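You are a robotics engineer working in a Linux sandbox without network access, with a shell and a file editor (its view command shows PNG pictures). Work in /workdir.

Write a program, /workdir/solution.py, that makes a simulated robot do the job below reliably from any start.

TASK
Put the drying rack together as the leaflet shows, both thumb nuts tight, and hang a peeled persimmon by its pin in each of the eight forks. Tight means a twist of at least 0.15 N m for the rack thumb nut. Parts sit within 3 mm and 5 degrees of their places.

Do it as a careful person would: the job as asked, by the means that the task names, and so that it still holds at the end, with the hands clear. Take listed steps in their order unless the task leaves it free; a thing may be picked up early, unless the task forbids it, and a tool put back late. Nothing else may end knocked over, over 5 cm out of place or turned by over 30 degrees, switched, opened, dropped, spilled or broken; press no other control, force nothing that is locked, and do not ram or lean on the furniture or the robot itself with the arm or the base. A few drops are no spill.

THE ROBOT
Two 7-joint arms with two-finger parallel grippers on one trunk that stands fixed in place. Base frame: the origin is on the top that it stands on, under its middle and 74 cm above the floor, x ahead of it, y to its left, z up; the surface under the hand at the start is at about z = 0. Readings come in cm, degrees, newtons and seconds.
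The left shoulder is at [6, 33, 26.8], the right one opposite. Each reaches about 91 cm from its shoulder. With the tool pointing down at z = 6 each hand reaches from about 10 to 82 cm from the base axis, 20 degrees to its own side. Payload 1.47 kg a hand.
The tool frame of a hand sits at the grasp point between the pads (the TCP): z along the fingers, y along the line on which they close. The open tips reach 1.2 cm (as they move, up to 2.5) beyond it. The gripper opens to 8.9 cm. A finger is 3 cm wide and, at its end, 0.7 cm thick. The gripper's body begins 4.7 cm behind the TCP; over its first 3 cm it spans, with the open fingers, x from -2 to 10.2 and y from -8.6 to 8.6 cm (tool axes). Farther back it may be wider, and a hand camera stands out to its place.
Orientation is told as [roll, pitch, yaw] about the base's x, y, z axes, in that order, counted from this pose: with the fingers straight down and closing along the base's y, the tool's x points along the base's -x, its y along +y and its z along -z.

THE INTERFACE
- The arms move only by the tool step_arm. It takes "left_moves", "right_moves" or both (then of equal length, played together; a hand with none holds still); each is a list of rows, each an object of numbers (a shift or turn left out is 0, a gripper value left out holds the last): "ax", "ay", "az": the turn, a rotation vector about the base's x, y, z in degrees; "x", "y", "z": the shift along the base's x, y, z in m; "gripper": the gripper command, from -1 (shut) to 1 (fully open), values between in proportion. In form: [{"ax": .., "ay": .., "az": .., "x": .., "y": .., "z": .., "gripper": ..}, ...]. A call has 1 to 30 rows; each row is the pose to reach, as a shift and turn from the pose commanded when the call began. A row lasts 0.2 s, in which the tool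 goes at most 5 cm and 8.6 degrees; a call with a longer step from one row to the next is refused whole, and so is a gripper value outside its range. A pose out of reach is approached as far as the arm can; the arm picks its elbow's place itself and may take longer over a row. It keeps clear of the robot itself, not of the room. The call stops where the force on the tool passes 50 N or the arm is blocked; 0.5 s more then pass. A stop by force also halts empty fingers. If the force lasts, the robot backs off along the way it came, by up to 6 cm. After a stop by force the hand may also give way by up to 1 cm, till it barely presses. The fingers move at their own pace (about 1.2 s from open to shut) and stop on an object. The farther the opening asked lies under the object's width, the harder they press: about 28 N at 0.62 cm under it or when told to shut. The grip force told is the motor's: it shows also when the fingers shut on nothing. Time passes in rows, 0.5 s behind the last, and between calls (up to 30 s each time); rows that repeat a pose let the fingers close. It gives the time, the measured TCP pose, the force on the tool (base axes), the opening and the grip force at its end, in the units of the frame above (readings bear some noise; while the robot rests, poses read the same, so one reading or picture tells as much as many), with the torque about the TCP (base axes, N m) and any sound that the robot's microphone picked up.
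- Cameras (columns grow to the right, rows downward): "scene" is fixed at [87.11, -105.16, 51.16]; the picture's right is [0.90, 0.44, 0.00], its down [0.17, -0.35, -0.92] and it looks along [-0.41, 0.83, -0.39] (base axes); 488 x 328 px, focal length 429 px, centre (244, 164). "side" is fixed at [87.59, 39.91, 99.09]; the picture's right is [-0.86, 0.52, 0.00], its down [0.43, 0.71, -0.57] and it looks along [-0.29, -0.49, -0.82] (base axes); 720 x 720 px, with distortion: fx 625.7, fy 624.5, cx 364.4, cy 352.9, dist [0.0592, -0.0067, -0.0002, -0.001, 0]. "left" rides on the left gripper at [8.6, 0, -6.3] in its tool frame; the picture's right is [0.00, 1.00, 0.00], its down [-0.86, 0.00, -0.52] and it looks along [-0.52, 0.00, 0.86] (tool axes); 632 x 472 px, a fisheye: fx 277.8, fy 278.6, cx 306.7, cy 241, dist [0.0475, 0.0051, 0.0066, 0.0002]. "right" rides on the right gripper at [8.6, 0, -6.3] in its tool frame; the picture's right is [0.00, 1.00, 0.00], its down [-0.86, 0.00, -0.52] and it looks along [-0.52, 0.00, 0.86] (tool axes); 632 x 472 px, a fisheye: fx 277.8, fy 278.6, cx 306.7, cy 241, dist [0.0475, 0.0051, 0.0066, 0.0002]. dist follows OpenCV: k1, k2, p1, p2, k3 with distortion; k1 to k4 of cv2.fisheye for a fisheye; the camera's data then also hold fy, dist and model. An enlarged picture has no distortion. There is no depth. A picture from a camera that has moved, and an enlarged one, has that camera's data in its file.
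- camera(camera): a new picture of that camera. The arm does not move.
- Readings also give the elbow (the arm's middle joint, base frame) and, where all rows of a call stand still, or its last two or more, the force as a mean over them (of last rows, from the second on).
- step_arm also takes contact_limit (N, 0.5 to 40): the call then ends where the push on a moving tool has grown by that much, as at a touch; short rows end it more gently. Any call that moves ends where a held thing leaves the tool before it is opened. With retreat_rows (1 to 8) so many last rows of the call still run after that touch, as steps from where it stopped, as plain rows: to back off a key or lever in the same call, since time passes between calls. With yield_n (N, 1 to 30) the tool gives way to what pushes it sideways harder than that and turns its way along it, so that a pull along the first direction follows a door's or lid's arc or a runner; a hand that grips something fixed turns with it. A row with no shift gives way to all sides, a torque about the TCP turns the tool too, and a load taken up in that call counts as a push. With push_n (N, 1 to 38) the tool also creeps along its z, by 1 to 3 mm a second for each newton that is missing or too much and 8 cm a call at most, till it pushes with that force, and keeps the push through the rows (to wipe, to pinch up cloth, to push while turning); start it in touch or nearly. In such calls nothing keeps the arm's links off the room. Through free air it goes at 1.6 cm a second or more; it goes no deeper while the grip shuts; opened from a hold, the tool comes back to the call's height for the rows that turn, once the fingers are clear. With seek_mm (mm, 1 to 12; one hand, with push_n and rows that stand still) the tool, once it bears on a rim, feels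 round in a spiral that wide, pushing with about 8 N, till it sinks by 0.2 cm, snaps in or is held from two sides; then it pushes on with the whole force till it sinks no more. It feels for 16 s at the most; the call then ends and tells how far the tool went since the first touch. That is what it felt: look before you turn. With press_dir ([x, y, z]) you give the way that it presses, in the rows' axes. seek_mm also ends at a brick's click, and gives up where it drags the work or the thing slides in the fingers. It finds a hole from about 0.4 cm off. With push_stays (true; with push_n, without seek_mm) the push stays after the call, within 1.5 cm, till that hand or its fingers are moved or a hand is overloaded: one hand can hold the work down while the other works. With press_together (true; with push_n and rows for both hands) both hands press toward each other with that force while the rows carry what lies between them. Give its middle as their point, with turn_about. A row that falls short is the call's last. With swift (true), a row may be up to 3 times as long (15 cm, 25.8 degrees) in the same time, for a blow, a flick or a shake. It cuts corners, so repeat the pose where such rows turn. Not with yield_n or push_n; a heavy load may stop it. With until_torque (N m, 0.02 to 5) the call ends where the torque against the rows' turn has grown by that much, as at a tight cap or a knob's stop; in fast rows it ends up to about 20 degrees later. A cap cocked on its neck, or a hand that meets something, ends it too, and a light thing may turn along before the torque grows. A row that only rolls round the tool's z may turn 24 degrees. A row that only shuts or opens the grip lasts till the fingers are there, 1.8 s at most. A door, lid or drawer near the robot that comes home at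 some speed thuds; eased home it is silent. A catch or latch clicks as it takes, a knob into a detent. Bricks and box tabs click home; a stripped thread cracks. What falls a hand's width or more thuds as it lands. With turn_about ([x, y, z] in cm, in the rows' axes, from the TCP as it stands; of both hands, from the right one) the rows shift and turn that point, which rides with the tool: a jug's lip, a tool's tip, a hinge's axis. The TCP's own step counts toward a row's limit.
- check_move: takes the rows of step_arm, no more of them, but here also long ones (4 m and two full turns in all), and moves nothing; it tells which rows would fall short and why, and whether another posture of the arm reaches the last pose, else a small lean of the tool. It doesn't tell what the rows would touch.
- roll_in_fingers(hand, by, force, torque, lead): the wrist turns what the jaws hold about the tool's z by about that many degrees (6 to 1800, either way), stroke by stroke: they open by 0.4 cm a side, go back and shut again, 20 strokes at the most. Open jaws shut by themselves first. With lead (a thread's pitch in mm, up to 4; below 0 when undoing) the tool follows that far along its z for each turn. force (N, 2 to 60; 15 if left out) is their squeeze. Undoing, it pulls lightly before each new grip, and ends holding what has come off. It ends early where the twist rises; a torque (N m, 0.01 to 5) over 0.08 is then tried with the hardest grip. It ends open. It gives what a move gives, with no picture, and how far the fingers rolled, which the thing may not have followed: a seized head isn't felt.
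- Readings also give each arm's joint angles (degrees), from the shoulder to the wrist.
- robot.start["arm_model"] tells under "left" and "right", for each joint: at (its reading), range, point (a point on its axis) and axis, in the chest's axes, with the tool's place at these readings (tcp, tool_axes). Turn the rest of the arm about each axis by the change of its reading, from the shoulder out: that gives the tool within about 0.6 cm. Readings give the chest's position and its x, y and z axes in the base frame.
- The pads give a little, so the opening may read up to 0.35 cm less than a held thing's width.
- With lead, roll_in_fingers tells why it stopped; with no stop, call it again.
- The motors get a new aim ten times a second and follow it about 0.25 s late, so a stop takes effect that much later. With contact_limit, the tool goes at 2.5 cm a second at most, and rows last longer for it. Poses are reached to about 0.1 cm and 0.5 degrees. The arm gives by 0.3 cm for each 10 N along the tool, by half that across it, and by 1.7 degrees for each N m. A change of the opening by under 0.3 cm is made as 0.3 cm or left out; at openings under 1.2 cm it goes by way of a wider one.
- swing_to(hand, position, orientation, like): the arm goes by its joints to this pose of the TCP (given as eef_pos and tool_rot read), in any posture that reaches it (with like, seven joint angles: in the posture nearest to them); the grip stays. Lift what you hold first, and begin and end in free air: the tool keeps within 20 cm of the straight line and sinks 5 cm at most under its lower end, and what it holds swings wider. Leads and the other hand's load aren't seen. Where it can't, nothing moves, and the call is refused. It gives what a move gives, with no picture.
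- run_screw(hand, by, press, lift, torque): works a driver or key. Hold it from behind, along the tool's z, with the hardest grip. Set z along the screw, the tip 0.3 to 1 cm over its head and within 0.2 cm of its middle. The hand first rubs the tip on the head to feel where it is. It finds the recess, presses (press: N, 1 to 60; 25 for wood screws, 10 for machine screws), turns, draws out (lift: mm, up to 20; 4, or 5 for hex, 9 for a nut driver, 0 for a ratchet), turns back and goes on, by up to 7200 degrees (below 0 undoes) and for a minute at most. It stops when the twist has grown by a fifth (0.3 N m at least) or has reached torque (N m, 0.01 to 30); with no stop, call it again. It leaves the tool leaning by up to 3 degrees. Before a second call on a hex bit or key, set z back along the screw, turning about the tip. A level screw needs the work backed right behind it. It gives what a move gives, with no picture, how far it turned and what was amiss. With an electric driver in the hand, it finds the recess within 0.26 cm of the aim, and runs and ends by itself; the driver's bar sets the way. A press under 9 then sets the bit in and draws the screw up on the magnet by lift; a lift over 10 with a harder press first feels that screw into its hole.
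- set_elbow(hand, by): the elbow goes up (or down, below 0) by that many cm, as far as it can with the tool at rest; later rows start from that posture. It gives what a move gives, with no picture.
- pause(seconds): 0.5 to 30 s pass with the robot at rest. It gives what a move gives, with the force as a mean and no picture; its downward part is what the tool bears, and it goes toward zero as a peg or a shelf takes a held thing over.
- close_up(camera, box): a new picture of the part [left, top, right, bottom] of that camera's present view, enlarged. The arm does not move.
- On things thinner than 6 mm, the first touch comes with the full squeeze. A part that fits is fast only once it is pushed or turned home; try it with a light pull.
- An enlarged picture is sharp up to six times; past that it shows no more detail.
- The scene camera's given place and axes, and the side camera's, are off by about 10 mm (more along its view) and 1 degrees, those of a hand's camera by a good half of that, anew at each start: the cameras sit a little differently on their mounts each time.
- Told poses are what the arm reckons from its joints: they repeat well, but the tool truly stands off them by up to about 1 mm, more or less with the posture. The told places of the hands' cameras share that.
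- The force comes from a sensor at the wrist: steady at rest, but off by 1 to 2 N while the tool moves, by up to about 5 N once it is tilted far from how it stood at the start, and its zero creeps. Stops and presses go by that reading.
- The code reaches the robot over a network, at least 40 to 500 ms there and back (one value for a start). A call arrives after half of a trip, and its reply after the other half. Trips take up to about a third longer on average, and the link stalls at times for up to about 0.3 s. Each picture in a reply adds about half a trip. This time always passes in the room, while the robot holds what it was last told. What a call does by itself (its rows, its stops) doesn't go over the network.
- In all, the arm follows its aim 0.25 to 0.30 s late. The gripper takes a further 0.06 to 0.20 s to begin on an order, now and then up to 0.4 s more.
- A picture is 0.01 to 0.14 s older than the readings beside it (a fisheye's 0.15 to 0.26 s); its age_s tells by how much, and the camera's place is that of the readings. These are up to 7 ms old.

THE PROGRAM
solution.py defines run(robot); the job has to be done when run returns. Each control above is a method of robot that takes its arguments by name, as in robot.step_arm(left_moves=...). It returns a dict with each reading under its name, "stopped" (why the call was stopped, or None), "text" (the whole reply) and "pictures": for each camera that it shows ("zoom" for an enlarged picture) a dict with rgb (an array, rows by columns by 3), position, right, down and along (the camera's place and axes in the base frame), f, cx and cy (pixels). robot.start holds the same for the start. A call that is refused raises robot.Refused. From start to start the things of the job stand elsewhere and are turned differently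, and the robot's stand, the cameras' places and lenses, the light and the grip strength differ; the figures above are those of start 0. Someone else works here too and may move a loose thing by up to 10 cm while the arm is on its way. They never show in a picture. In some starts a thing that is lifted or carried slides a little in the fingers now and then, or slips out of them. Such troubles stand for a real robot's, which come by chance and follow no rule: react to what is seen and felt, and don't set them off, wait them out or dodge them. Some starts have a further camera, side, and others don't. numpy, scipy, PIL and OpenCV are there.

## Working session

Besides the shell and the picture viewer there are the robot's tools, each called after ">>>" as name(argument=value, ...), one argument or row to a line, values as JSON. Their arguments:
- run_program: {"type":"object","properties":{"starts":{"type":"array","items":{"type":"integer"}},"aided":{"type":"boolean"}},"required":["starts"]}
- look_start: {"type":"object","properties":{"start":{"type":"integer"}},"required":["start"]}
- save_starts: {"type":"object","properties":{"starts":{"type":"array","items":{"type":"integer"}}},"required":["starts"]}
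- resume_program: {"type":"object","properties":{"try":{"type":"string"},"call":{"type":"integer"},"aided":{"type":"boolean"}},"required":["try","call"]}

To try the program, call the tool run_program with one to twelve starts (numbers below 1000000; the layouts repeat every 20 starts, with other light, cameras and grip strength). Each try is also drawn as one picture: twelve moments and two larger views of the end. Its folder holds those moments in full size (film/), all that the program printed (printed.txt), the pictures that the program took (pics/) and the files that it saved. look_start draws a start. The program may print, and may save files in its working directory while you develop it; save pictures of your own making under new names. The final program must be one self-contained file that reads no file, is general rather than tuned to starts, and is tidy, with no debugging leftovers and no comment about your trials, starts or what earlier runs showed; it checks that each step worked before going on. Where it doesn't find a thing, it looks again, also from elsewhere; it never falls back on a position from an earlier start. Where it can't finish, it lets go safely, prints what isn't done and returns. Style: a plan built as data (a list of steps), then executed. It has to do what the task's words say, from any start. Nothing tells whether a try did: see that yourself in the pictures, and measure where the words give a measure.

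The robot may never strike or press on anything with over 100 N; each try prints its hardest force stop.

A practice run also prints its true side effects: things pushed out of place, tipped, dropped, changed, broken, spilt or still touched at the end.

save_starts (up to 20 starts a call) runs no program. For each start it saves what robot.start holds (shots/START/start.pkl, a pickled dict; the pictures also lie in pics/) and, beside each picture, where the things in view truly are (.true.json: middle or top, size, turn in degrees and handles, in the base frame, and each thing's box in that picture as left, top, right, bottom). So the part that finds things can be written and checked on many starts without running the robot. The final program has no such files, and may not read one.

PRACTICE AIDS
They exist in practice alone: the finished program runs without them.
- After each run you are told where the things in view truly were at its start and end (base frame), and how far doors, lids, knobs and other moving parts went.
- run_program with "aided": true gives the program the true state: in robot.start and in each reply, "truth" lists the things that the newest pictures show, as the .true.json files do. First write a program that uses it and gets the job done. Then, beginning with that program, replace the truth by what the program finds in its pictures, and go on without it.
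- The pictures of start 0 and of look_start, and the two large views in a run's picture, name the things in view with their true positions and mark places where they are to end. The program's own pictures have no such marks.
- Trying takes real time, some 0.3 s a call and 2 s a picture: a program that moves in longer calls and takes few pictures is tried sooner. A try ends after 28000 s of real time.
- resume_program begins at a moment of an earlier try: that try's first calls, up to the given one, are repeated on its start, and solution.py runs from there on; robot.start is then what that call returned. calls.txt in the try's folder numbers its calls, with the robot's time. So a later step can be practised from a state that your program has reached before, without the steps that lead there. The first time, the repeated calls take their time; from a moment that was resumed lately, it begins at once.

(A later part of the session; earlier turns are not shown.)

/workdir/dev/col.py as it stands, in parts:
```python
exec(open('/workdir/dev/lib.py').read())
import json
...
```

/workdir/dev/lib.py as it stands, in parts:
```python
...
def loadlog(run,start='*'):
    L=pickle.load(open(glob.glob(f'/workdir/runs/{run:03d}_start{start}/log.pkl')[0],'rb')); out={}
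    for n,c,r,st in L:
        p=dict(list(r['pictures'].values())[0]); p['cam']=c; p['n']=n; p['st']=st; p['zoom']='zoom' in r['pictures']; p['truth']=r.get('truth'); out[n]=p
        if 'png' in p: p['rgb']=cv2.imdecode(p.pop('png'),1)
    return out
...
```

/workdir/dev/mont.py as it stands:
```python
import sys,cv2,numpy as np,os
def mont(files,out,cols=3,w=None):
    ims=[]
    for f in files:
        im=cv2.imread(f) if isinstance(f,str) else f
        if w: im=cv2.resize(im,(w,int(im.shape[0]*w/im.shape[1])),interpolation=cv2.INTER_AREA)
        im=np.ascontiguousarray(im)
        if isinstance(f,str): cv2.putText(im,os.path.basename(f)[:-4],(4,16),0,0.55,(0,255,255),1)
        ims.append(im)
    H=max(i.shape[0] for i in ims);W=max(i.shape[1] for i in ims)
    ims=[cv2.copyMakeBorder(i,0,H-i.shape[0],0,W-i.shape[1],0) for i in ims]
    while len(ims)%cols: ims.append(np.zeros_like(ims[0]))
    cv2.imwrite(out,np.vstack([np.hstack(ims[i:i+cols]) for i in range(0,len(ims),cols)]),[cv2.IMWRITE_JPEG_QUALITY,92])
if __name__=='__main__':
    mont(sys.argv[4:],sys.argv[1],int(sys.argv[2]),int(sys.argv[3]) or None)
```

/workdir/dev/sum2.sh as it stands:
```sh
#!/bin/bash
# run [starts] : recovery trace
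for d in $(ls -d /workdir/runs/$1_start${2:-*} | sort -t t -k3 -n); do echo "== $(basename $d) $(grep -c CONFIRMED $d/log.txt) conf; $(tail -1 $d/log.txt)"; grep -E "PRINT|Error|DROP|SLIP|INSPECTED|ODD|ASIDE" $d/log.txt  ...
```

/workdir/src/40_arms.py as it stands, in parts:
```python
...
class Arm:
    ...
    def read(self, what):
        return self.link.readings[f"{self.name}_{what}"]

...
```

>>> run_program(
  starts=[8,10,13,15,16,17],
  aided=true,
)

```text
start 8: the program ran to its end; ended at 1436 s after 507 calls; force stops 0; side effects: none; picture: runs/025_start8/film.png
truly, at the start (base frame, cm): drying rack base middle [53.7, -7.8, 2.4], turned -9.0 degrees; rack post middle [41.2, -41.6, 7.1], turned 83.0 degrees; rack post middle [42.3, -32.6, 7.1], turned 83.0 degrees; fork rail middle [55.3, 26.9, 2.3], turned 179.0 degrees; peeled persimmon middle [61.6, -47.8, 3.8], turned 83.0 degrees; peeled persimmon middle [62.6, -39.6, 3.8], turned 120.0 degrees; peeled persimmon middle [63.5, -31.5, 3.8], turned 157.0 degrees; peeled persimmon middle [49.7, -46.8, 3.8], turned -66.0 degrees; peeled persimmon middle [53.6, -38.5, 3.8], turned -129.0 degrees; peeled persimmon middle [54.6, -30.4, 3.8], turned -92.0 degrees; peeled persimmon middle [63.0, 15.0, 3.8], turned -48.0 degrees; peeled persimmon middle [54.5, 15.0, 3.8], turned -11.0 degrees; rack thumb nut middle [40.2, 16.1, 1.5], turned 10.0 degrees; rack thumb nut middle [35.9, 6.0, 1.3], turned -16.0 degrees; fork rail tray middle [52.5, 22.0, 0.8], turned 90.0 degrees; drying rack leaflet middle [24.0, -8.0, 13.3], turned 90.0 degrees
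truly, at the end (base frame, cm): drying rack base middle [53.7, -7.8, 2.4], turned -9.0 degrees; rack post middle [53.1, -18.8, 2.3], turned 81.0 degrees; rack post middle [42.3, -32.6, 7.1], turned 83.0 degrees; fork rail middle [55.3, 26.9, 2.3], turned 179.0 degrees; peeled persimmon middle [61.6, -47.8, 3.8], turned 83.0 degrees; peeled persimmon middle [62.6, -39.6, 3.8], turned 120.0 degrees; peeled persimmon middle [63.5, -31.5, 3.8], turned 157.0 degrees; peeled persimmon middle [49.7, -46.8, 3.8], turned -66.0 degrees; peeled persimmon middle [53.6, -38.5, 3.8], turned -129.0 degrees; peeled persimmon middle [54.6, -30.4, 3.8], turned -92.0 degrees; peeled persimmon middle [63.0, 15.0, 3.8], turned -48.0 degrees; peeled persimmon middle [54.5, 15.0, 3.8], turned -11.0 degrees; rack thumb nut middle [40.2, 16.1, 1.5], turned 10.0 degrees; rack thumb nut middle [35.9, 6.0, 1.3], turned -16.0 degrees; patchwork cloth middle [32.0, 48.3, 2.4], its own corners [[31.7, 49.5, 0.6], [35.0, 59.9, 0.6], [29.1, 44.7, 3.1], [35.2, 43.0, 1.4]], 15% lying open; flat bamboo basket middle [34.5, 49.5, 1.8], turned 90.0 degrees

start 10: the program ran to its end; ended at 2238 s after 746 calls; force stops 0; side effects: none; picture: runs/025_start10/film.png
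truly, at the start (base frame, cm): drying rack base middle [54.6, -5.1, 2.4], turned 14.0 degrees; rack post middle [41.8, -41.8, 7.1], turned 86.0 degrees; rack post middle [42.4, -32.9, 7.1], turned 86.0 degrees; fork rail middle [52.5, 27.0, 2.3], turned -180.0 degrees; peeled persimmon middle [62.5, -47.0, 3.8], turned 86.0 degrees; peeled persimmon middle [63.0, -38.8, 3.8], turned 123.0 degrees; peeled persimmon middle [66.8, -29.3, 3.8], turned -156.0 degrees; peeled persimmon middle [53.5, -46.3, 3.8], turned -163.0 degrees; peeled persimmon middle [54.0, -38.2, 3.8], turned -126.0 degrees; peeled persimmon middle [54.6, -30.0, 3.8], turned -89.0 degrees; peeled persimmon middle [63.0, 15.0, 3.8], turned -48.0 degrees; peeled persimmon middle [54.5, 15.0, 3.8], turned -11.0 degrees; rack thumb nut middle [42.4, 13.8, 1.5], turned 30.0 degrees; rack thumb nut middle [28.2, 17.9, 1.0], turned -33.0 degrees; drying rack leaflet middle [24.0, -8.0, 13.3], turned 90.0 degrees; fork rail tray middle [52.5, 22.0, 0.8], turned 90.0 degrees
truly, at the end (base frame, cm): drying rack base middle [54.6, -5.1, 2.4], turned 14.0 degrees; rack post middle [62.4, -3.1, 8.6], turned 104.0 degrees; rack post middle [46.9, -7.0, 8.6], turned 104.0 degrees; fork rail middle [54.7, -5.2, 13.3], turned -166.0 degrees; peeled persimmon middle [62.5, -47.0, 3.8], turned 86.0 degrees; peeled persimmon middle [63.0, -38.8, 3.8], turned 123.0 degrees; peeled persimmon middle [66.8, -29.3, 3.8], turned -156.0 degrees; peeled persimmon middle [53.5, -46.3, 3.8], turned -163.0 degrees; peeled persimmon middle [54.0, -38.2, 3.8], turned -126.0 degrees; peeled persimmon middle [54.6, -30.0, 3.8], turned -89.0 degrees; peeled persimmon middle [63.0, 15.0, 3.8], turned -48.0 degrees; peeled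 persimmon middle [54.5, 15.0, 3.8], turned -11.0 degrees; rack thumb nut middle [42.4, 13.8, 1.5], turned 30.0 degrees; rack thumb nut middle [35.9, -7.8, 1.0], turned 163.0 degrees; patchwork cloth middle [32.0, 48.3, 2.4], its own corners [[31.7, 49.5, 0.6], [35.0, 59.9, 0.6], [29.1, 44.7, 3.1], [35.2, 43.0, 1.4]], 15% lying open; flat bamboo basket middle [34.5, 49.5, 1.8], turned 90.0 degrees

start 13: the program ran to its end; ended at 2310 s after 947 calls; force stops 0; side effects: none; picture: runs/025_start13/film.png
truly, at the start (base frame, cm): drying rack base middle [52.8, -13.3, 2.4], turned 161.0 degrees; rack post middle [42.6, -47.9, 7.1], turned 92.0 degrees; rack post middle [42.2, -38.9, 7.1], turned 92.0 degrees; fork rail middle [52.8, 22.1, 2.3], turned 179.0 degrees; peeled persimmon middle [63.7, -50.9, 3.8], turned 92.0 degrees; peeled persimmon middle [63.4, -42.7, 3.8], turned 129.0 degrees; peeled persimmon middle [63.1, -34.5, 3.8], turned 166.0 degrees; peeled persimmon middle [55.8, -51.9, 3.8], turned -39.0 degrees; peeled persimmon middle [54.4, -43.0, 3.8], turned -120.0 degrees; peeled persimmon middle [54.1, -34.8, 3.8], turned -83.0 degrees; peeled persimmon middle [63.0, 9.9, 3.8], turned -49.0 degrees; peeled persimmon middle [54.5, 10.1, 3.8], turned -12.0 degrees; rack thumb nut middle [48.0, 6.1, 1.5], turned -165.0 degrees; rack thumb nut middle [28.8, 13.6, 1.0], turned -53.0 degrees; fork rail tray middle [52.7, 17.1, 0.8], turned 89.0 degrees; drying rack leaflet middle [23.7, -14.5, 13.3], turned 92.0 degrees
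truly, at the end (base frame, cm): drying rack base middle [52.8, -13.3, 2.4], turned 161.0 degrees; rack post middle [60.3, -15.9, 8.6], turned 162.0 degrees; rack post middle [45.2, -10.6, 8.6], turned 71.0 degrees; fork rail middle [52.8, -13.1, 13.3], turned 161.0 degrees; peeled persimmon middle [63.7, -50.9, 3.8], turned 92.0 degrees; peeled persimmon middle [63.4, -42.7, 3.8], turned 129.0 degrees; peeled persimmon middle [63.1, -34.5, 3.8], turned 166.0 degrees; peeled persimmon middle [55.8, -51.9, 3.8], turned -39.0 degrees; peeled persimmon middle [54.4, -43.0, 3.8], turned -120.0 degrees; peeled persimmon middle [54.1, -34.8, 3.8], turned -83.0 degrees; peeled persimmon middle [63.0, 9.8, 3.8], turned -49.0 degrees; peeled persimmon middle [54.5, 9.5, 3.8], turned -14.0 degrees; rack thumb nut middle [56.5, -2.2, 1.0], turned 173.0 degrees; rack thumb nut middle [50.6, -5.9, 3.0], turned -160.0 degrees; patchwork cloth middle [32.0, 43.3, 2.4], its own corners [[31.7, 44.5, 0.6], [35.0, 54.9, 0.6], [29.1, 39.7, 3.1], [35.2, 38.0, 1.4]], 15% lying open; flat bamboo basket middle [34.5, 44.5, 1.8], turned 90.0 degrees

start 15: the program ran to its end; ended at 4149 s after 1672 calls; force stops 0; side effects: gam fruit4 on the floor; gam fruit0 was dropped, not set down; gam fruit4 was dropped, not set down; gam fruit5 was dropped, not set down; picture: runs/025_start15/film.png
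truly, at the start (base frame, cm): drying rack base middle [54.0, -8.3, 2.4], turned 91.0 degrees; rack post middle [41.5, -42.5, 7.1], turned 90.0 degrees; rack post middle [41.5, -33.5, 7.1], turned 90.0 degrees; fork rail middle [52.5, 27.1, 2.3], turned -177.0 degrees; peeled persimmon middle [62.5, -46.2, 3.8], turned 90.0 degrees; peeled persimmon middle [65.7, -36.3, 3.8], turned 165.0 degrees; peeled persimmon middle [67.1, -21.7, 3.3], turned 102.0 degrees; peeled persimmon middle [53.5, -46.2, 3.8], turned -159.0 degrees; peeled persimmon middle [53.5, -38.0, 3.8], turned -122.0 degrees; peeled persimmon middle [53.5, -29.8, 3.8], turned -85.0 degrees; peeled persimmon middle [63.7, 15.7, 3.8], turned -45.0 degrees; peeled persimmon middle [55.2, 15.3, 3.8], turned -8.0 degrees; rack thumb nut middle [45.9, 10.8, 1.5], turned 96.0 degrees; rack thumb nut middle [40.5, 10.5, 1.5], turned 116.0 degrees; fork rail tray middle [52.8, 22.1, 0.8], turned 93.0 degrees; drying rack leaflet middle [24.0, -8.0, 13.3], turned 90.0 degrees
truly, at the end (base frame, cm): drying rack base middle [54.0, -8.3, 2.4], turned 91.0 degrees; rack post middle [54.1, -16.3, 8.6], turned 179.0 degrees; rack post middle [54.0, -0.4, 8.6], turned 88.0 degrees; fork rail middle [54.0, -8.4, 13.3], turned 91.0 degrees; peeled persimmon middle [58.4, -4.3, 10.0], turned 14.0 degrees; peeled persimmon middle [58.7, -20.3, 10.0], turned 176.0 degrees; peeled persimmon middle [58.5, -12.3, 10.0], turned 84.0 degrees; peeled persimmon middle [49.5, -4.4, 10.1], turned 137.0 degrees; peeled persimmon middle [105.6, -19.7, -71.9], turned 153.0 degrees; peeled persimmon middle [49.7, -20.4, 10.1], turned -180.0 degrees; peeled persimmon middle [58.4, 3.6, 10.0], turned -35.0 degrees; peeled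 persimmon middle [49.5, -12.4, 10.1], turned -18.0 degrees; rack thumb nut middle [54.0, -0.4, 15.0], turned 37.0 degrees; rack thumb nut middle [54.2, -16.3, 15.0], turned 37.0 degrees; patchwork cloth middle [32.0, 48.3, 2.4], its own corners [[31.7, 49.5, 0.6], [35.0, 59.9, 0.6], [29.1, 44.7, 3.1], [35.2, 43.0, 1.4]], 15% lying open; flat bamboo basket middle [34.5, 49.5, 1.8], turned 90.0 degrees

start 16: the program ran to its end; ended at 945 s after 374 calls; force stops 0; side effects: gam rail is still touched; picture: runs/025_start16/film.png
truly, at the start (base frame, cm): drying rack base middle [54.8, -7.0, 2.4], turned 87.0 degrees; rack post middle [41.5, -42.5, 7.1], turned 90.0 degrees; rack post middle [41.5, -33.5, 7.1], turned 90.0 degrees; fork rail middle [52.5, 27.0, 2.3], turned -180.0 degrees; peeled persimmon middle [62.5, -46.2, 3.8], turned 90.0 degrees; peeled persimmon middle [62.5, -38.0, 3.8], turned 127.0 degrees; peeled persimmon middle [68.5, -21.3, 3.3], turned -50.0 degrees; peeled persimmon middle [53.5, -46.2, 3.8], turned -159.0 degrees; peeled persimmon middle [53.5, -38.0, 3.8], turned -122.0 degrees; peeled persimmon middle [53.5, -29.8, 3.8], turned -85.0 degrees; peeled persimmon middle [63.0, 15.0, 3.8], turned -48.0 degrees; peeled persimmon middle [54.5, 15.0, 3.8], turned -11.0 degrees; rack thumb nut middle [47.0, 15.0, 1.5], turned 90.0 degrees; rack thumb nut middle [26.4, 18.1, 1.0], turned -111.0 degrees; drying rack leaflet middle [23.8, -7.2, 13.3], turned 90.0 degrees; fork rail tray middle [52.5, 22.0, 0.8], turned 90.0 degrees
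truly, at the end (base frame, cm): drying rack base middle [54.8, -7.0, 2.4], turned 87.0 degrees; rack post middle [64.0, -18.6, 2.3], turned -3.0 degrees; rack post middle [55.6, -6.4, 4.1], turned 6.0 degrees; fork rail middle [54.4, -13.8, 23.7], turned 87.0 degrees; peeled persimmon middle [62.5, -46.2, 3.8], turned 90.0 degrees; peeled persimmon middle [62.5, -38.0, 3.8], turned 127.0 degrees; peeled persimmon middle [68.5, -21.3, 3.3], turned -50.0 degrees; peeled persimmon middle [53.5, -46.2, 3.8], turned -159.0 degrees; peeled persimmon middle [53.5, -38.0, 3.8], turned -122.0 degrees; peeled persimmon middle [53.5, -29.8, 3.8], turned -85.0 degrees; peeled persimmon middle [62.9, 15.0, 3.8], turned -49.0 degrees; peeled persimmon middle [54.5, 15.0, 3.8], turned -11.0 degrees; rack thumb nut middle [47.0, 15.0, 1.5], turned 90.0 degrees; rack thumb nut middle [26.4, 18.1, 1.0], turned -111.0 degrees; patchwork cloth middle [32.0, 48.3, 2.4], its own corners [[31.7, 49.5, 0.6], [35.0, 59.9, 0.6], [29.1, 44.7, 3.1], [35.2, 43.0, 1.4]], 15% lying open; drying rack leaflet middle [23.8, -7.2, 13.3], turned 90.0 degrees

start 17: the program ran to its end; ended at 2675 s after 1187 calls; force stops 0; side effects: gam fruit2 was dropped, not set down; gam fruit6 was dropped, not set down; gam fruit7 was dropped, not set down; gam fruit3 was dropped, not set down; gam rail was dropped, not set down; picture: runs/025_start17/film.png
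truly, at the start (base frame, cm): drying rack base middle [52.6, -19.2, 2.4], turned -4.0 degrees; rack post middle [41.9, -51.8, 7.1], turned 88.0 degrees; rack post middle [42.3, -42.8, 7.1], turned 88.0 degrees; fork rail middle [51.8, 17.8, 2.3], turned -179.0 degrees; peeled persimmon middle [62.7, -56.4, 3.8], turned 88.0 degrees; peeled persimmon middle [63.1, -48.2, 3.8], turned 125.0 degrees; peeled persimmon middle [63.4, -40.0, 3.8], turned 162.0 degrees; peeled persimmon middle [47.5, -56.1, 3.8], turned 83.0 degrees; peeled persimmon middle [54.1, -47.8, 3.8], turned -124.0 degrees; peeled persimmon middle [54.4, -39.6, 3.8], turned -87.0 degrees; peeled persimmon middle [62.4, 5.9, 3.8], turned -47.0 degrees; peeled persimmon middle [53.9, 5.8, 3.8], turned -10.0 degrees; rack thumb nut middle [46.3, 7.9, 1.5], turned 162.0 degrees; rack thumb nut middle [40.8, -3.6, 1.3], turned -177.0 degrees; fork rail tray middle [51.8, 12.8, 0.8], turned 91.0 degrees; drying rack leaflet middle [24.0, -18.0, 13.3], turned 90.0 degrees
truly, at the end (base frame, cm): drying rack base middle [52.6, -19.2, 2.4], turned -4.0 degrees; rack post middle [44.6, -18.7, 8.6], turned -97.0 degrees; rack post middle [60.6, -19.7, 8.6], turned 84.0 degrees; fork rail middle [52.6, -19.2, 13.3], turned 177.0 degrees; peeled persimmon middle [64.3, -24.3, 10.0], turned -175.0 degrees; peeled persimmon middle [56.2, -23.9, 10.0], turned -140.0 degrees; peeled persimmon middle [64.8, -15.2, 10.0], turned 162.0 degrees; peeled persimmon middle [56.8, -14.8, 10.0], turned -169.0 degrees; peeled persimmon middle [40.4, -23.0, 10.0], turned -35.0 degrees; peeled persimmon middle [48.3, -23.4, 10.0], turned -1.0 degrees; peeled persimmon middle [48.7, -14.4, 10.0], turned -153.0 degrees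; peeled persimmon middle [40.7, -14.0, 10.0], turned -164.0 degrees; rack thumb nut middle [60.6, -19.7, 15.0], turned 122.0 degrees; rack thumb nut middle [44.6, -18.7, 15.0], turned 122.0 degrees; patchwork cloth middle [32.0, 38.3, 2.4], its own corners [[31.7, 39.5, 0.6], [35.0, 49.9, 0.6], [29.1, 34.7, 3.1], [35.2, 33.0, 1.4]], 15% lying open; flat bamboo basket middle [34.5, 39.5, 1.8], turned 90.0 degrees
```

```bash
cd /workdir; for s in 8 10 13 16; do dev/sum2.sh 025 $s 24; done | sed -E 's/a post at the (first|second) socket: //; s/a tight nut on the (first|second) stud: //; s/a rail at the posts: //'
```

```text
== 025_start8 0 conf; 507 real 1204 cpu 427
60 DROP post [ 53.3 -22.4 14.9] base [-1.8 14.5 9.6]
89 DROP post [ 55.3 -19.4 14.9] base [-3.2 11.3 9.6]
117 INSPECTED r post [ 53. -20.2 2. ] t78 sup [0.45, 0.52, 0.56] true [53.1, -18.8, 2.3] t78
121 ODD l w2.0 lean 15 pitch 63 cost 0.1
125 the post has moved
154 INSPECTED r post [ 53. -20.1 1.9] t78 sup [0.51, 0.4, 0.52] true [53.1, -18.8, 2.3] t78
160 ODD l w2.0 lean 15 pitch 63 cost 0.1
164 the post has moved
189 INSPECTED r post [ 53. -20.1 2.1] t78 sup [0.53, 0.39, 0.52] true [53.1, -18.8, 2.3] t78
193 ODD l w2.0 lean 15 pitch 63 cost 0.2
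197 the post has moved
221 INSPECTED r post [ 53. -20.2 2. ] t78 sup [0.51, 0.51, 0.57] true [53.1, -18.8, 2.3] t78
225 ODD l w2.0 lean 15 pitch 63 cost 0.1
229 the post has moved
254 INSPECTED r post [ 53. -20.2 2. ] t78 sup [0.46, 0.4, 0.54] true [53.1, -18.8, 2.3] t78
258 ODD l w2.0 lean 15 pitch 63 cost 0.2
262 the post has moved
287 INSPECTED r post [ 53. -20.2 2. ] t78 sup [0.4, 0.37, 0.56] true [53.1, -18.8, 2.3] t78
293 ODD l w2.0 lean 15 pitch 63 cost 0.2
297 the post has moved
324 INSPECTED r post [ 53. -20.2 2. ] t78 sup [0.51, 0.41, 0.56] true [53.1, -18.8, 2.3] t78
330 ODD l w2.0 lean 15 pitch 63 cost 0.2
334 the post has moved
361 INSPECTED r post [ 53. -20.2 2. ] t78 sup [0.53, 0.41, 0.54] true [53.1, -18.8, 2.3] t78
== 025_start10 3 conf; 746 real 1435 cpu 441
130 ODD r w2.6 lean 15 pitch 15 cost 0.0
145 ASIDE [46. 5. 1.2] t0
159 ODD r w2.6 lean 15 pitch 15 cost 0.3
174 ASIDE [46. 5. 1.2] t0
186 ODD r w2.6 lean 15 pitch 15 cost 0.1
201 ASIDE [46. 5. 1.2] t0
215 ODD r w2.6 lean 15 pitch 15 cost 0.1
230 ASIDE [46. 5. 1.2] t0
244 ODD r w2.6 lean 15 pitch 15 cost 0.1
259 ASIDE [46. 5. 1.2] t0
271 ODD r w2.6 lean 15 pitch 15 cost 0.1
286 ASIDE [46. 5. 1.2] t0
298 ODD r w2.6 lean 15 pitch 15 cost 0.1
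313 ASIDE [46. 5. 1.2] t0
327 ODD r w2.6 lean 15 pitch 15 cost 0.1
342 ASIDE [46. 5. 1.2] t0
354 ODD r w2.6 lean 15 pitch 15 cost 0.1
369 ASIDE [46. 5. 1.2] t0
381 ODD r w2.6 lean 15 pitch 15 cost 0.1
385 the nut has moved
412 ODD r w2.6 lean 15 pitch 15 cost 0.1
424 DROP nut [46. 5.1 5.7] base [-5.8 11.9 4.4]
452 INSPECTED r nut [34.7 6.3 1.4] t14 sup [0.59, 0.68, 0.69] true [34.7, 6.2, 1.1] t15
464 DROP nut [40.3 0.1 17.9] base [-12.7 8.6 16.7]
== 025_start13 3 conf; 944 real 1787 cpu 656
63 DROP post [ 59.4 -17.5 14.8] base [-7.6 1.8 9.6]
91 INSPECTED r post [ 51.1 -27.3 0.9] t90 sup [0.59, 0.56, 0.6] true [49.8, -27.7, 1.0] t90
93 ODD r w2.0 lean 30 pitch 60 cost 3.0
100 the fingers met something at the post
130 INSPECTED r post [ 51.1 -27.3 1. ] t90 sup [0.56, 0.56, 0.6] true [49.8, -27.7, 1.0] t90
132 ODD r w2.0 lean 30 pitch 60 cost 4.6
139 the fingers met something at the post
167 INSPECTED r post [ 51.1 -27.3 1. ] t90 sup [0.59, 0.57, 0.6] true [49.8, -27.7, 1.0] t90
169 ODD r w2.0 lean 15 pitch 105 cost 5.6
184 ASIDE [55. 0.5 1. ] t90
196 INSPECTED l post [55. 0.5 1. ] t90 sup [0.5, 0.61, 0.4] true [53.7, 0.5, 1.0] t90
200 ODD r w2.0 lean 30 pitch 60 cost 1.1
216 ASIDE [62.5 -1. 5.2] t0
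256 DROP post [ 43.2 -29.5 14.6] base [ 3.8 18.4 9.4]
281 INSPECTED r post [ 42.4 -30.4 2.3] t105 sup [0.62, 0.57, 0.55] true [42.4, -29.1, 2.0] t105
285 ODD l w2.0 lean 45 pitch 60 cost 0.6
302 ASIDE [46. 12.5 5.8] t0
346 DROP rail [52.7 3.1 17.5] base [ 5.3 -15.4 16.8]
370 INSPECTED r rail [54.5 13.5 1.9] t5 sup [0.71, 0.61, 0.7] true [54.4, 13.6, 1.9] t5
382 DROP rail [ 52.7 -13.2 17.2] base [ 0.1 0. 16.4]
406 the rail doesn't sit in the posts
464 DROP nut [ 57.5 -11. 17.6] base [-3.8 -3.6 16.4]
490 INSPECTED r nut [56.5 -2.2 0.7] t180 sup [0.49, 0.63, 0.52] true [56.5, -2.2, 1.0] t180
519 ODD none
== 025_start16 2 conf; 374 real 890 cpu 271
59 DROP post [ 47.1 -30.7 14.8] base [-24. 6.5 9.6]
89 DROP post [ 54.4 -15.1 11.9] base [-8. 0.1 6.6]
127 DROP post [55.2 0.8 13.3] base [ 7.9 -0. 8.1]
154 INSPECTED r post [48.3 -8. 3. ] t90 sup [0.5, 0.46, 0.48] true [47.2, -8.7, 3.0] t90
156 ODD r w2.0 lean 30 pitch 60 cost 0.6
172 ASIDE [41.5 -7. 5.2] t0
213 DROP rail [52.9 21.7 17.6] base [28.7 3.4 16.8]
245 DROP rail [53.5 13.9 17.5] base [20.9 2.4 16.7]
294 the rail doesn't sit in the posts
318 INSPECTED r rail [55.3 0.5 13.6] t12 sup [0.39, 0.45, 0.48] true [54.9, -7.3, 11.8] t12
331 the part meets nothing where it should
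332 there is no spot for the rail
339 the part meets nothing where it should
340 there is no spot for the rail
347 the part meets nothing where it should
348 there is no spot for the rail
355 the part meets nothing where it should
356 there is no spot for the rail
363 the part meets nothing where it should
364 there is no spot for the rail
371 the part meets nothing where it should
372 clearing the hands: there is no spot for the rail
374 clearing the hands: there is no spot for the rail
374 clearing the hands: there is no spot for the rail
```

```bash
cd /workdir; python3 - <<'E'
exec(open('/workdir/dev/lib.py').read())
ims=[]
def g(s,ns):
    L=loadlog(25,s)
    for n in ns:
        k=min((k for k in L if k>=n and L[k]['zoom']),default=None); im=cv2.resize(L[k]['rgb'][:,:,::-1],(300,300),interpolation=cv2.INTER_AREA).copy(); cv2.putText(im,f'{s}:{k}',(3,14),0,0.5,(0,255,255),1); ims.append(im)
g(8,[125]); g(13,[97,490]); g(16,[91,129,180,272,280,286,318])
cv2.imwrite('/tmp/v/a.png',np.vstack([np.hstack(ims[:5]),np.hstack(ims[5:])]))
E
awk '$1>=89 && $1<=300' runs/025_start16/log.txt | grep -vE "loose|touch |\[step|\[swing|\[check|\[pause" | cut -c1-150 | head -70
```

```text
89 DROP post [ 54.4 -15.1  11.9] base [-8.   0.1  6.6]
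89 TROUBLE injected
89 PRINT a post at the first socket: injected
93 MOVED rack post [ 64.  -18.6   2.3] yaw -3.0 tilt 108 27.3
108 locate post [ 54.2  -15.17   2.  ] y84.0 t1.2 sup 0.10 moved [-0.2  -0.12  0.  ]
112 locate post [ 55.07 -15.44   2.  ] y86.5 t1.1 sup 0.42 moved [ 0.67 -0.39  0.01]
112 CONFIRMED the first socket [-0.35 -0.69  0.01] t1.1 time 272.2
116 locate post [ 41.59 -33.48   0.53] y-0.3 t0.2 sup 0.63 moved [-0.06 -0.05  0.13]
116 inspected r post [ 41.6 -33.5   5.8] t0 sup [0.63] true [41.5, -33.5, 7.1] t0
119 settled post [ 41.56 -33.53   0.51] y0.2 t0.0 sup [0.64, 0.66]
123 took post open 4.0 r [41.55, -33.6, 13.36] [0.2, 0.2, -179.7] F [-0.1, -0.4, 0.5] T [0.05, -0.01, -0.01] o 2.0 g 27.8 q [-26, -16, 25, 148, 9, 46,
127 DROP post [55.2  0.8 13.3] base [ 7.9 -0.   8.1]
127 TROUBLE injected
127 PRINT a post at the second socket: injected
132 MOVED rack post [47.2 -8.7  3. ] yaw 126.0 tilt 90 19.5
143 recognise post [48.4 -8.   3.5] sc0.62 -> [48.3 -7.9  3. ] t90 sup 0.50
143 recognise post [ 62.8 -18.8   1. ] sc0.40 -> [ 62.8 -19.    2.7] t108 sup 0.57
143 recognise post [51.6 -5.6  3.5] sc0.37 -> [48.3 -7.9  3.1] t90 sup 0.49
148 locate post [52.53 -4.88  3.03] y125.8 t90.1 sup 0.52 moved [-0.01 -0.03 -0.02]
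151 locate post [52.56 -4.89  3.05] y125.8 t90.1 sup 0.55 moved [ 0.02 -0.04  0.  ]
154 locate post [52.53 -4.88  3.03] y125.8 t89.9 sup 0.50 moved [-0.01 -0.02 -0.02]
154 recognise post [48.3 -7.9  3. ] sc0.62 -> [48.3 -8.   3. ] t90 sup 0.50
154 INSPECTED r post [48.3 -8.   3. ] t90 sup [0.5, 0.46, 0.48] true [47.2, -8.7, 3.0] t90
156 ODD r w2.0 lean 30 pitch 60 cost 0.6 tips [ 0.04 -0.    6.5 ] open 4.0
160 settled post [52.52 -4.86  3.01] y-113.6 t89.8 sup [0.5, 0.47, 0.49, 0.54]
164 took post open 4.0 r [46.38, -9.42, 7.23] [-0.3, 30.1, -144.3] F [-0.3, 0.5, 1.0] T [-0.1, 0.01, -0.04] o 2.0 g 28.5 q [21, 12, 20, 137, 103, -6, 
168 in hand post change [-0.09 -0.    0.01 -0.04  1.45 -0.03] o 2.0 g 27.9
172 ASIDE [41.5 -7.   5.2] t0
176 MOVED rack post [41.6 -6.9  6.6] yaw 0.0 tilt 0 2.5
176 locate post [41.59 -6.97 -0.07] y90.3 t0.2 sup 0.60 moved [ 0.09  0.03 -0.07]
176 inspected r post [41.6 -7.   5.2] t0 sup [0.6] true [41.6, -6.9, 6.6] t0
179 settled post [41.59 -6.99 -0.05] y88.8 t0.1 sup [0.59, 0.62]
183 took post open 4.0 r [41.65, -7.07, 12.72] [-0.5, 0.0, 178.6] F [-0.2, 0.4, 0.4] T [-0.07, -0.02, -0.02] o 2.0 g 27.5 q [26, 2, 10, 132, 0, 45, 37
185 in hand post change [-0.07  0.07 -0.03  0.19 -0.25  0.04] o 2.0 g 27.7
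186 locate base [54.78 -7.08 -0.  ] y87.1 t0.1 sup 0.63 moved [-0.03 -0.02 -0.01]
192 pressed True -0.01 [7.95 0.01 1.98]
192 leave r [55.33, 0.88, 12.67] [-0.4, 0.2, 177.0] F [-0.2, 0.6, 5.7] T [-0.04, 0.06, -0.01] o 2.0 g 27.8 q [29, 30, 6, 93, -4, 56, 40]
192    held at [-0.05  0.01 -0.02]
197 MOVED rack post [55.3  0.9  8.6] yaw -3.0 tilt 0 4.6
197 locate post [55.13  0.82  2.  ] y89.0 t0.9 sup 0.60 moved [-0.07 -0.08  0.  ]
197 CONFIRMED the second socket [-0.09  0.06  0.  ] t0.8 time 494.3
202 locate rail [52.51 27.04  1.5 ] y0.2 t0.1 sup 0.72 moved [0.01 0.02 0.06]
202 inspected l rail [52.5 27.   2.3] t0 sup [0.72] true [52.5, 27.0, 2.3] t0
206 settled rail [52.51 27.06  1.48] y0.2 t0.1 sup [0.71, 0.69]
210 took rail open 4.4 l [52.52, 27.08, 6.19] [0.1, -0.2, 179.6] F [0.2, -0.1, -1.0] T [0.02, 0.04, 0.02] o 2.39 g 28.1 q [9, 15, -2, 128, 1, 37, 6]
213 DROP rail [52.9 21.7 17.6] base [28.7  3.4 16.8]
213 TROUBLE injected
213 PRINT a rail at the posts: injected
233 locate rail [52.69 27.12  1.51] y-1.0 t0.1 sup 0.74 moved [0.   0.02 0.02]
233 inspected l rail [52.7 27.1  2.3] t0 sup [0.74] true [52.7, 27.1, 2.3] t0
237 settled rail [52.68 27.13  1.5 ] y-1.1 t0.0 sup [0.73, 0.69]
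241 took rail open 4.4 l [52.69, 27.18, 6.19] [0.1, -0.2, 178.6] F [0.3, 0.1, -0.8] T [-0.02, 0.03, 0.02] o 2.39 g 28.1 q [20, 16, -13, 128, 6, 37, 1]
245 DROP rail [53.5 13.9 17.5] base [20.9  2.4 16.7]
245 TROUBLE injected
245 PRINT a rail at the posts: injected
249 MOVED fork rail [56.2 21.7  2.2] yaw 172.0 tilt 1 6.4
266 locate rail [56.17 21.72  1.43] y171.8 t0.4 sup 0.67 moved [-0.04  0.01  0.07]
266 inspected l rail [56.2 21.7  2.2] t0 sup [0.67] true [56.2, 21.7, 2.2] t1
269 settled rail [56.18 21.74  1.44] y171.8 t0.3 sup [0.67, 0.69]
273 took rail open 4.4 l [48.25, 22.87, 6.26] [0.2, -0.6, 171.8] F [0.4, 0.1, -0.8] T [-0.02, 0.14, 0.01] o 2.39 g 28.0 q [25, 10, -11, 135, 4, 35, 2]
276 MOVED fork rail [54.9 -7.1 17.6] yaw 87.0 tilt 0 32.7
276 in hand rail change [-0.03 -0.04 -0.02 -0.06 -0.23 -0.06] o 2.39 g 28.3
277 locate base [54.86 -6.94  0.02] y87.2 t0.1 sup 0.69 moved [0.08 0.15 0.02]
284 pressed True 0.01 [-0.03 -0.07 12.43]
284 leave l [55.31, 0.96, 15.24] [0.3, -0.2, 87.3] F [0.5, 0.2, 4.5] T [0.02, 0.03, 0.0] o 2.39 g 28.4 q [33, 27, 0, 94, 0, 60, -60]
284    held at [-0.03 -0.07 -0.07]
289 MOVED fork rail [54.9 -7.3 11.8] yaw 87.0 tilt 12 5.8
289 locate rail [55.44 -7.46 12.53] y87.0 t0.3 sup 0.23 moved [ 0.55 -0.52  0.01]
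293 locate rail [55.48 -6.97 12.52] y91.6 t1.3 sup 0.31 moved [ 0.58 -0.02 -0.  ]
294 TROUBLE the rail doesn't sit in the posts
```

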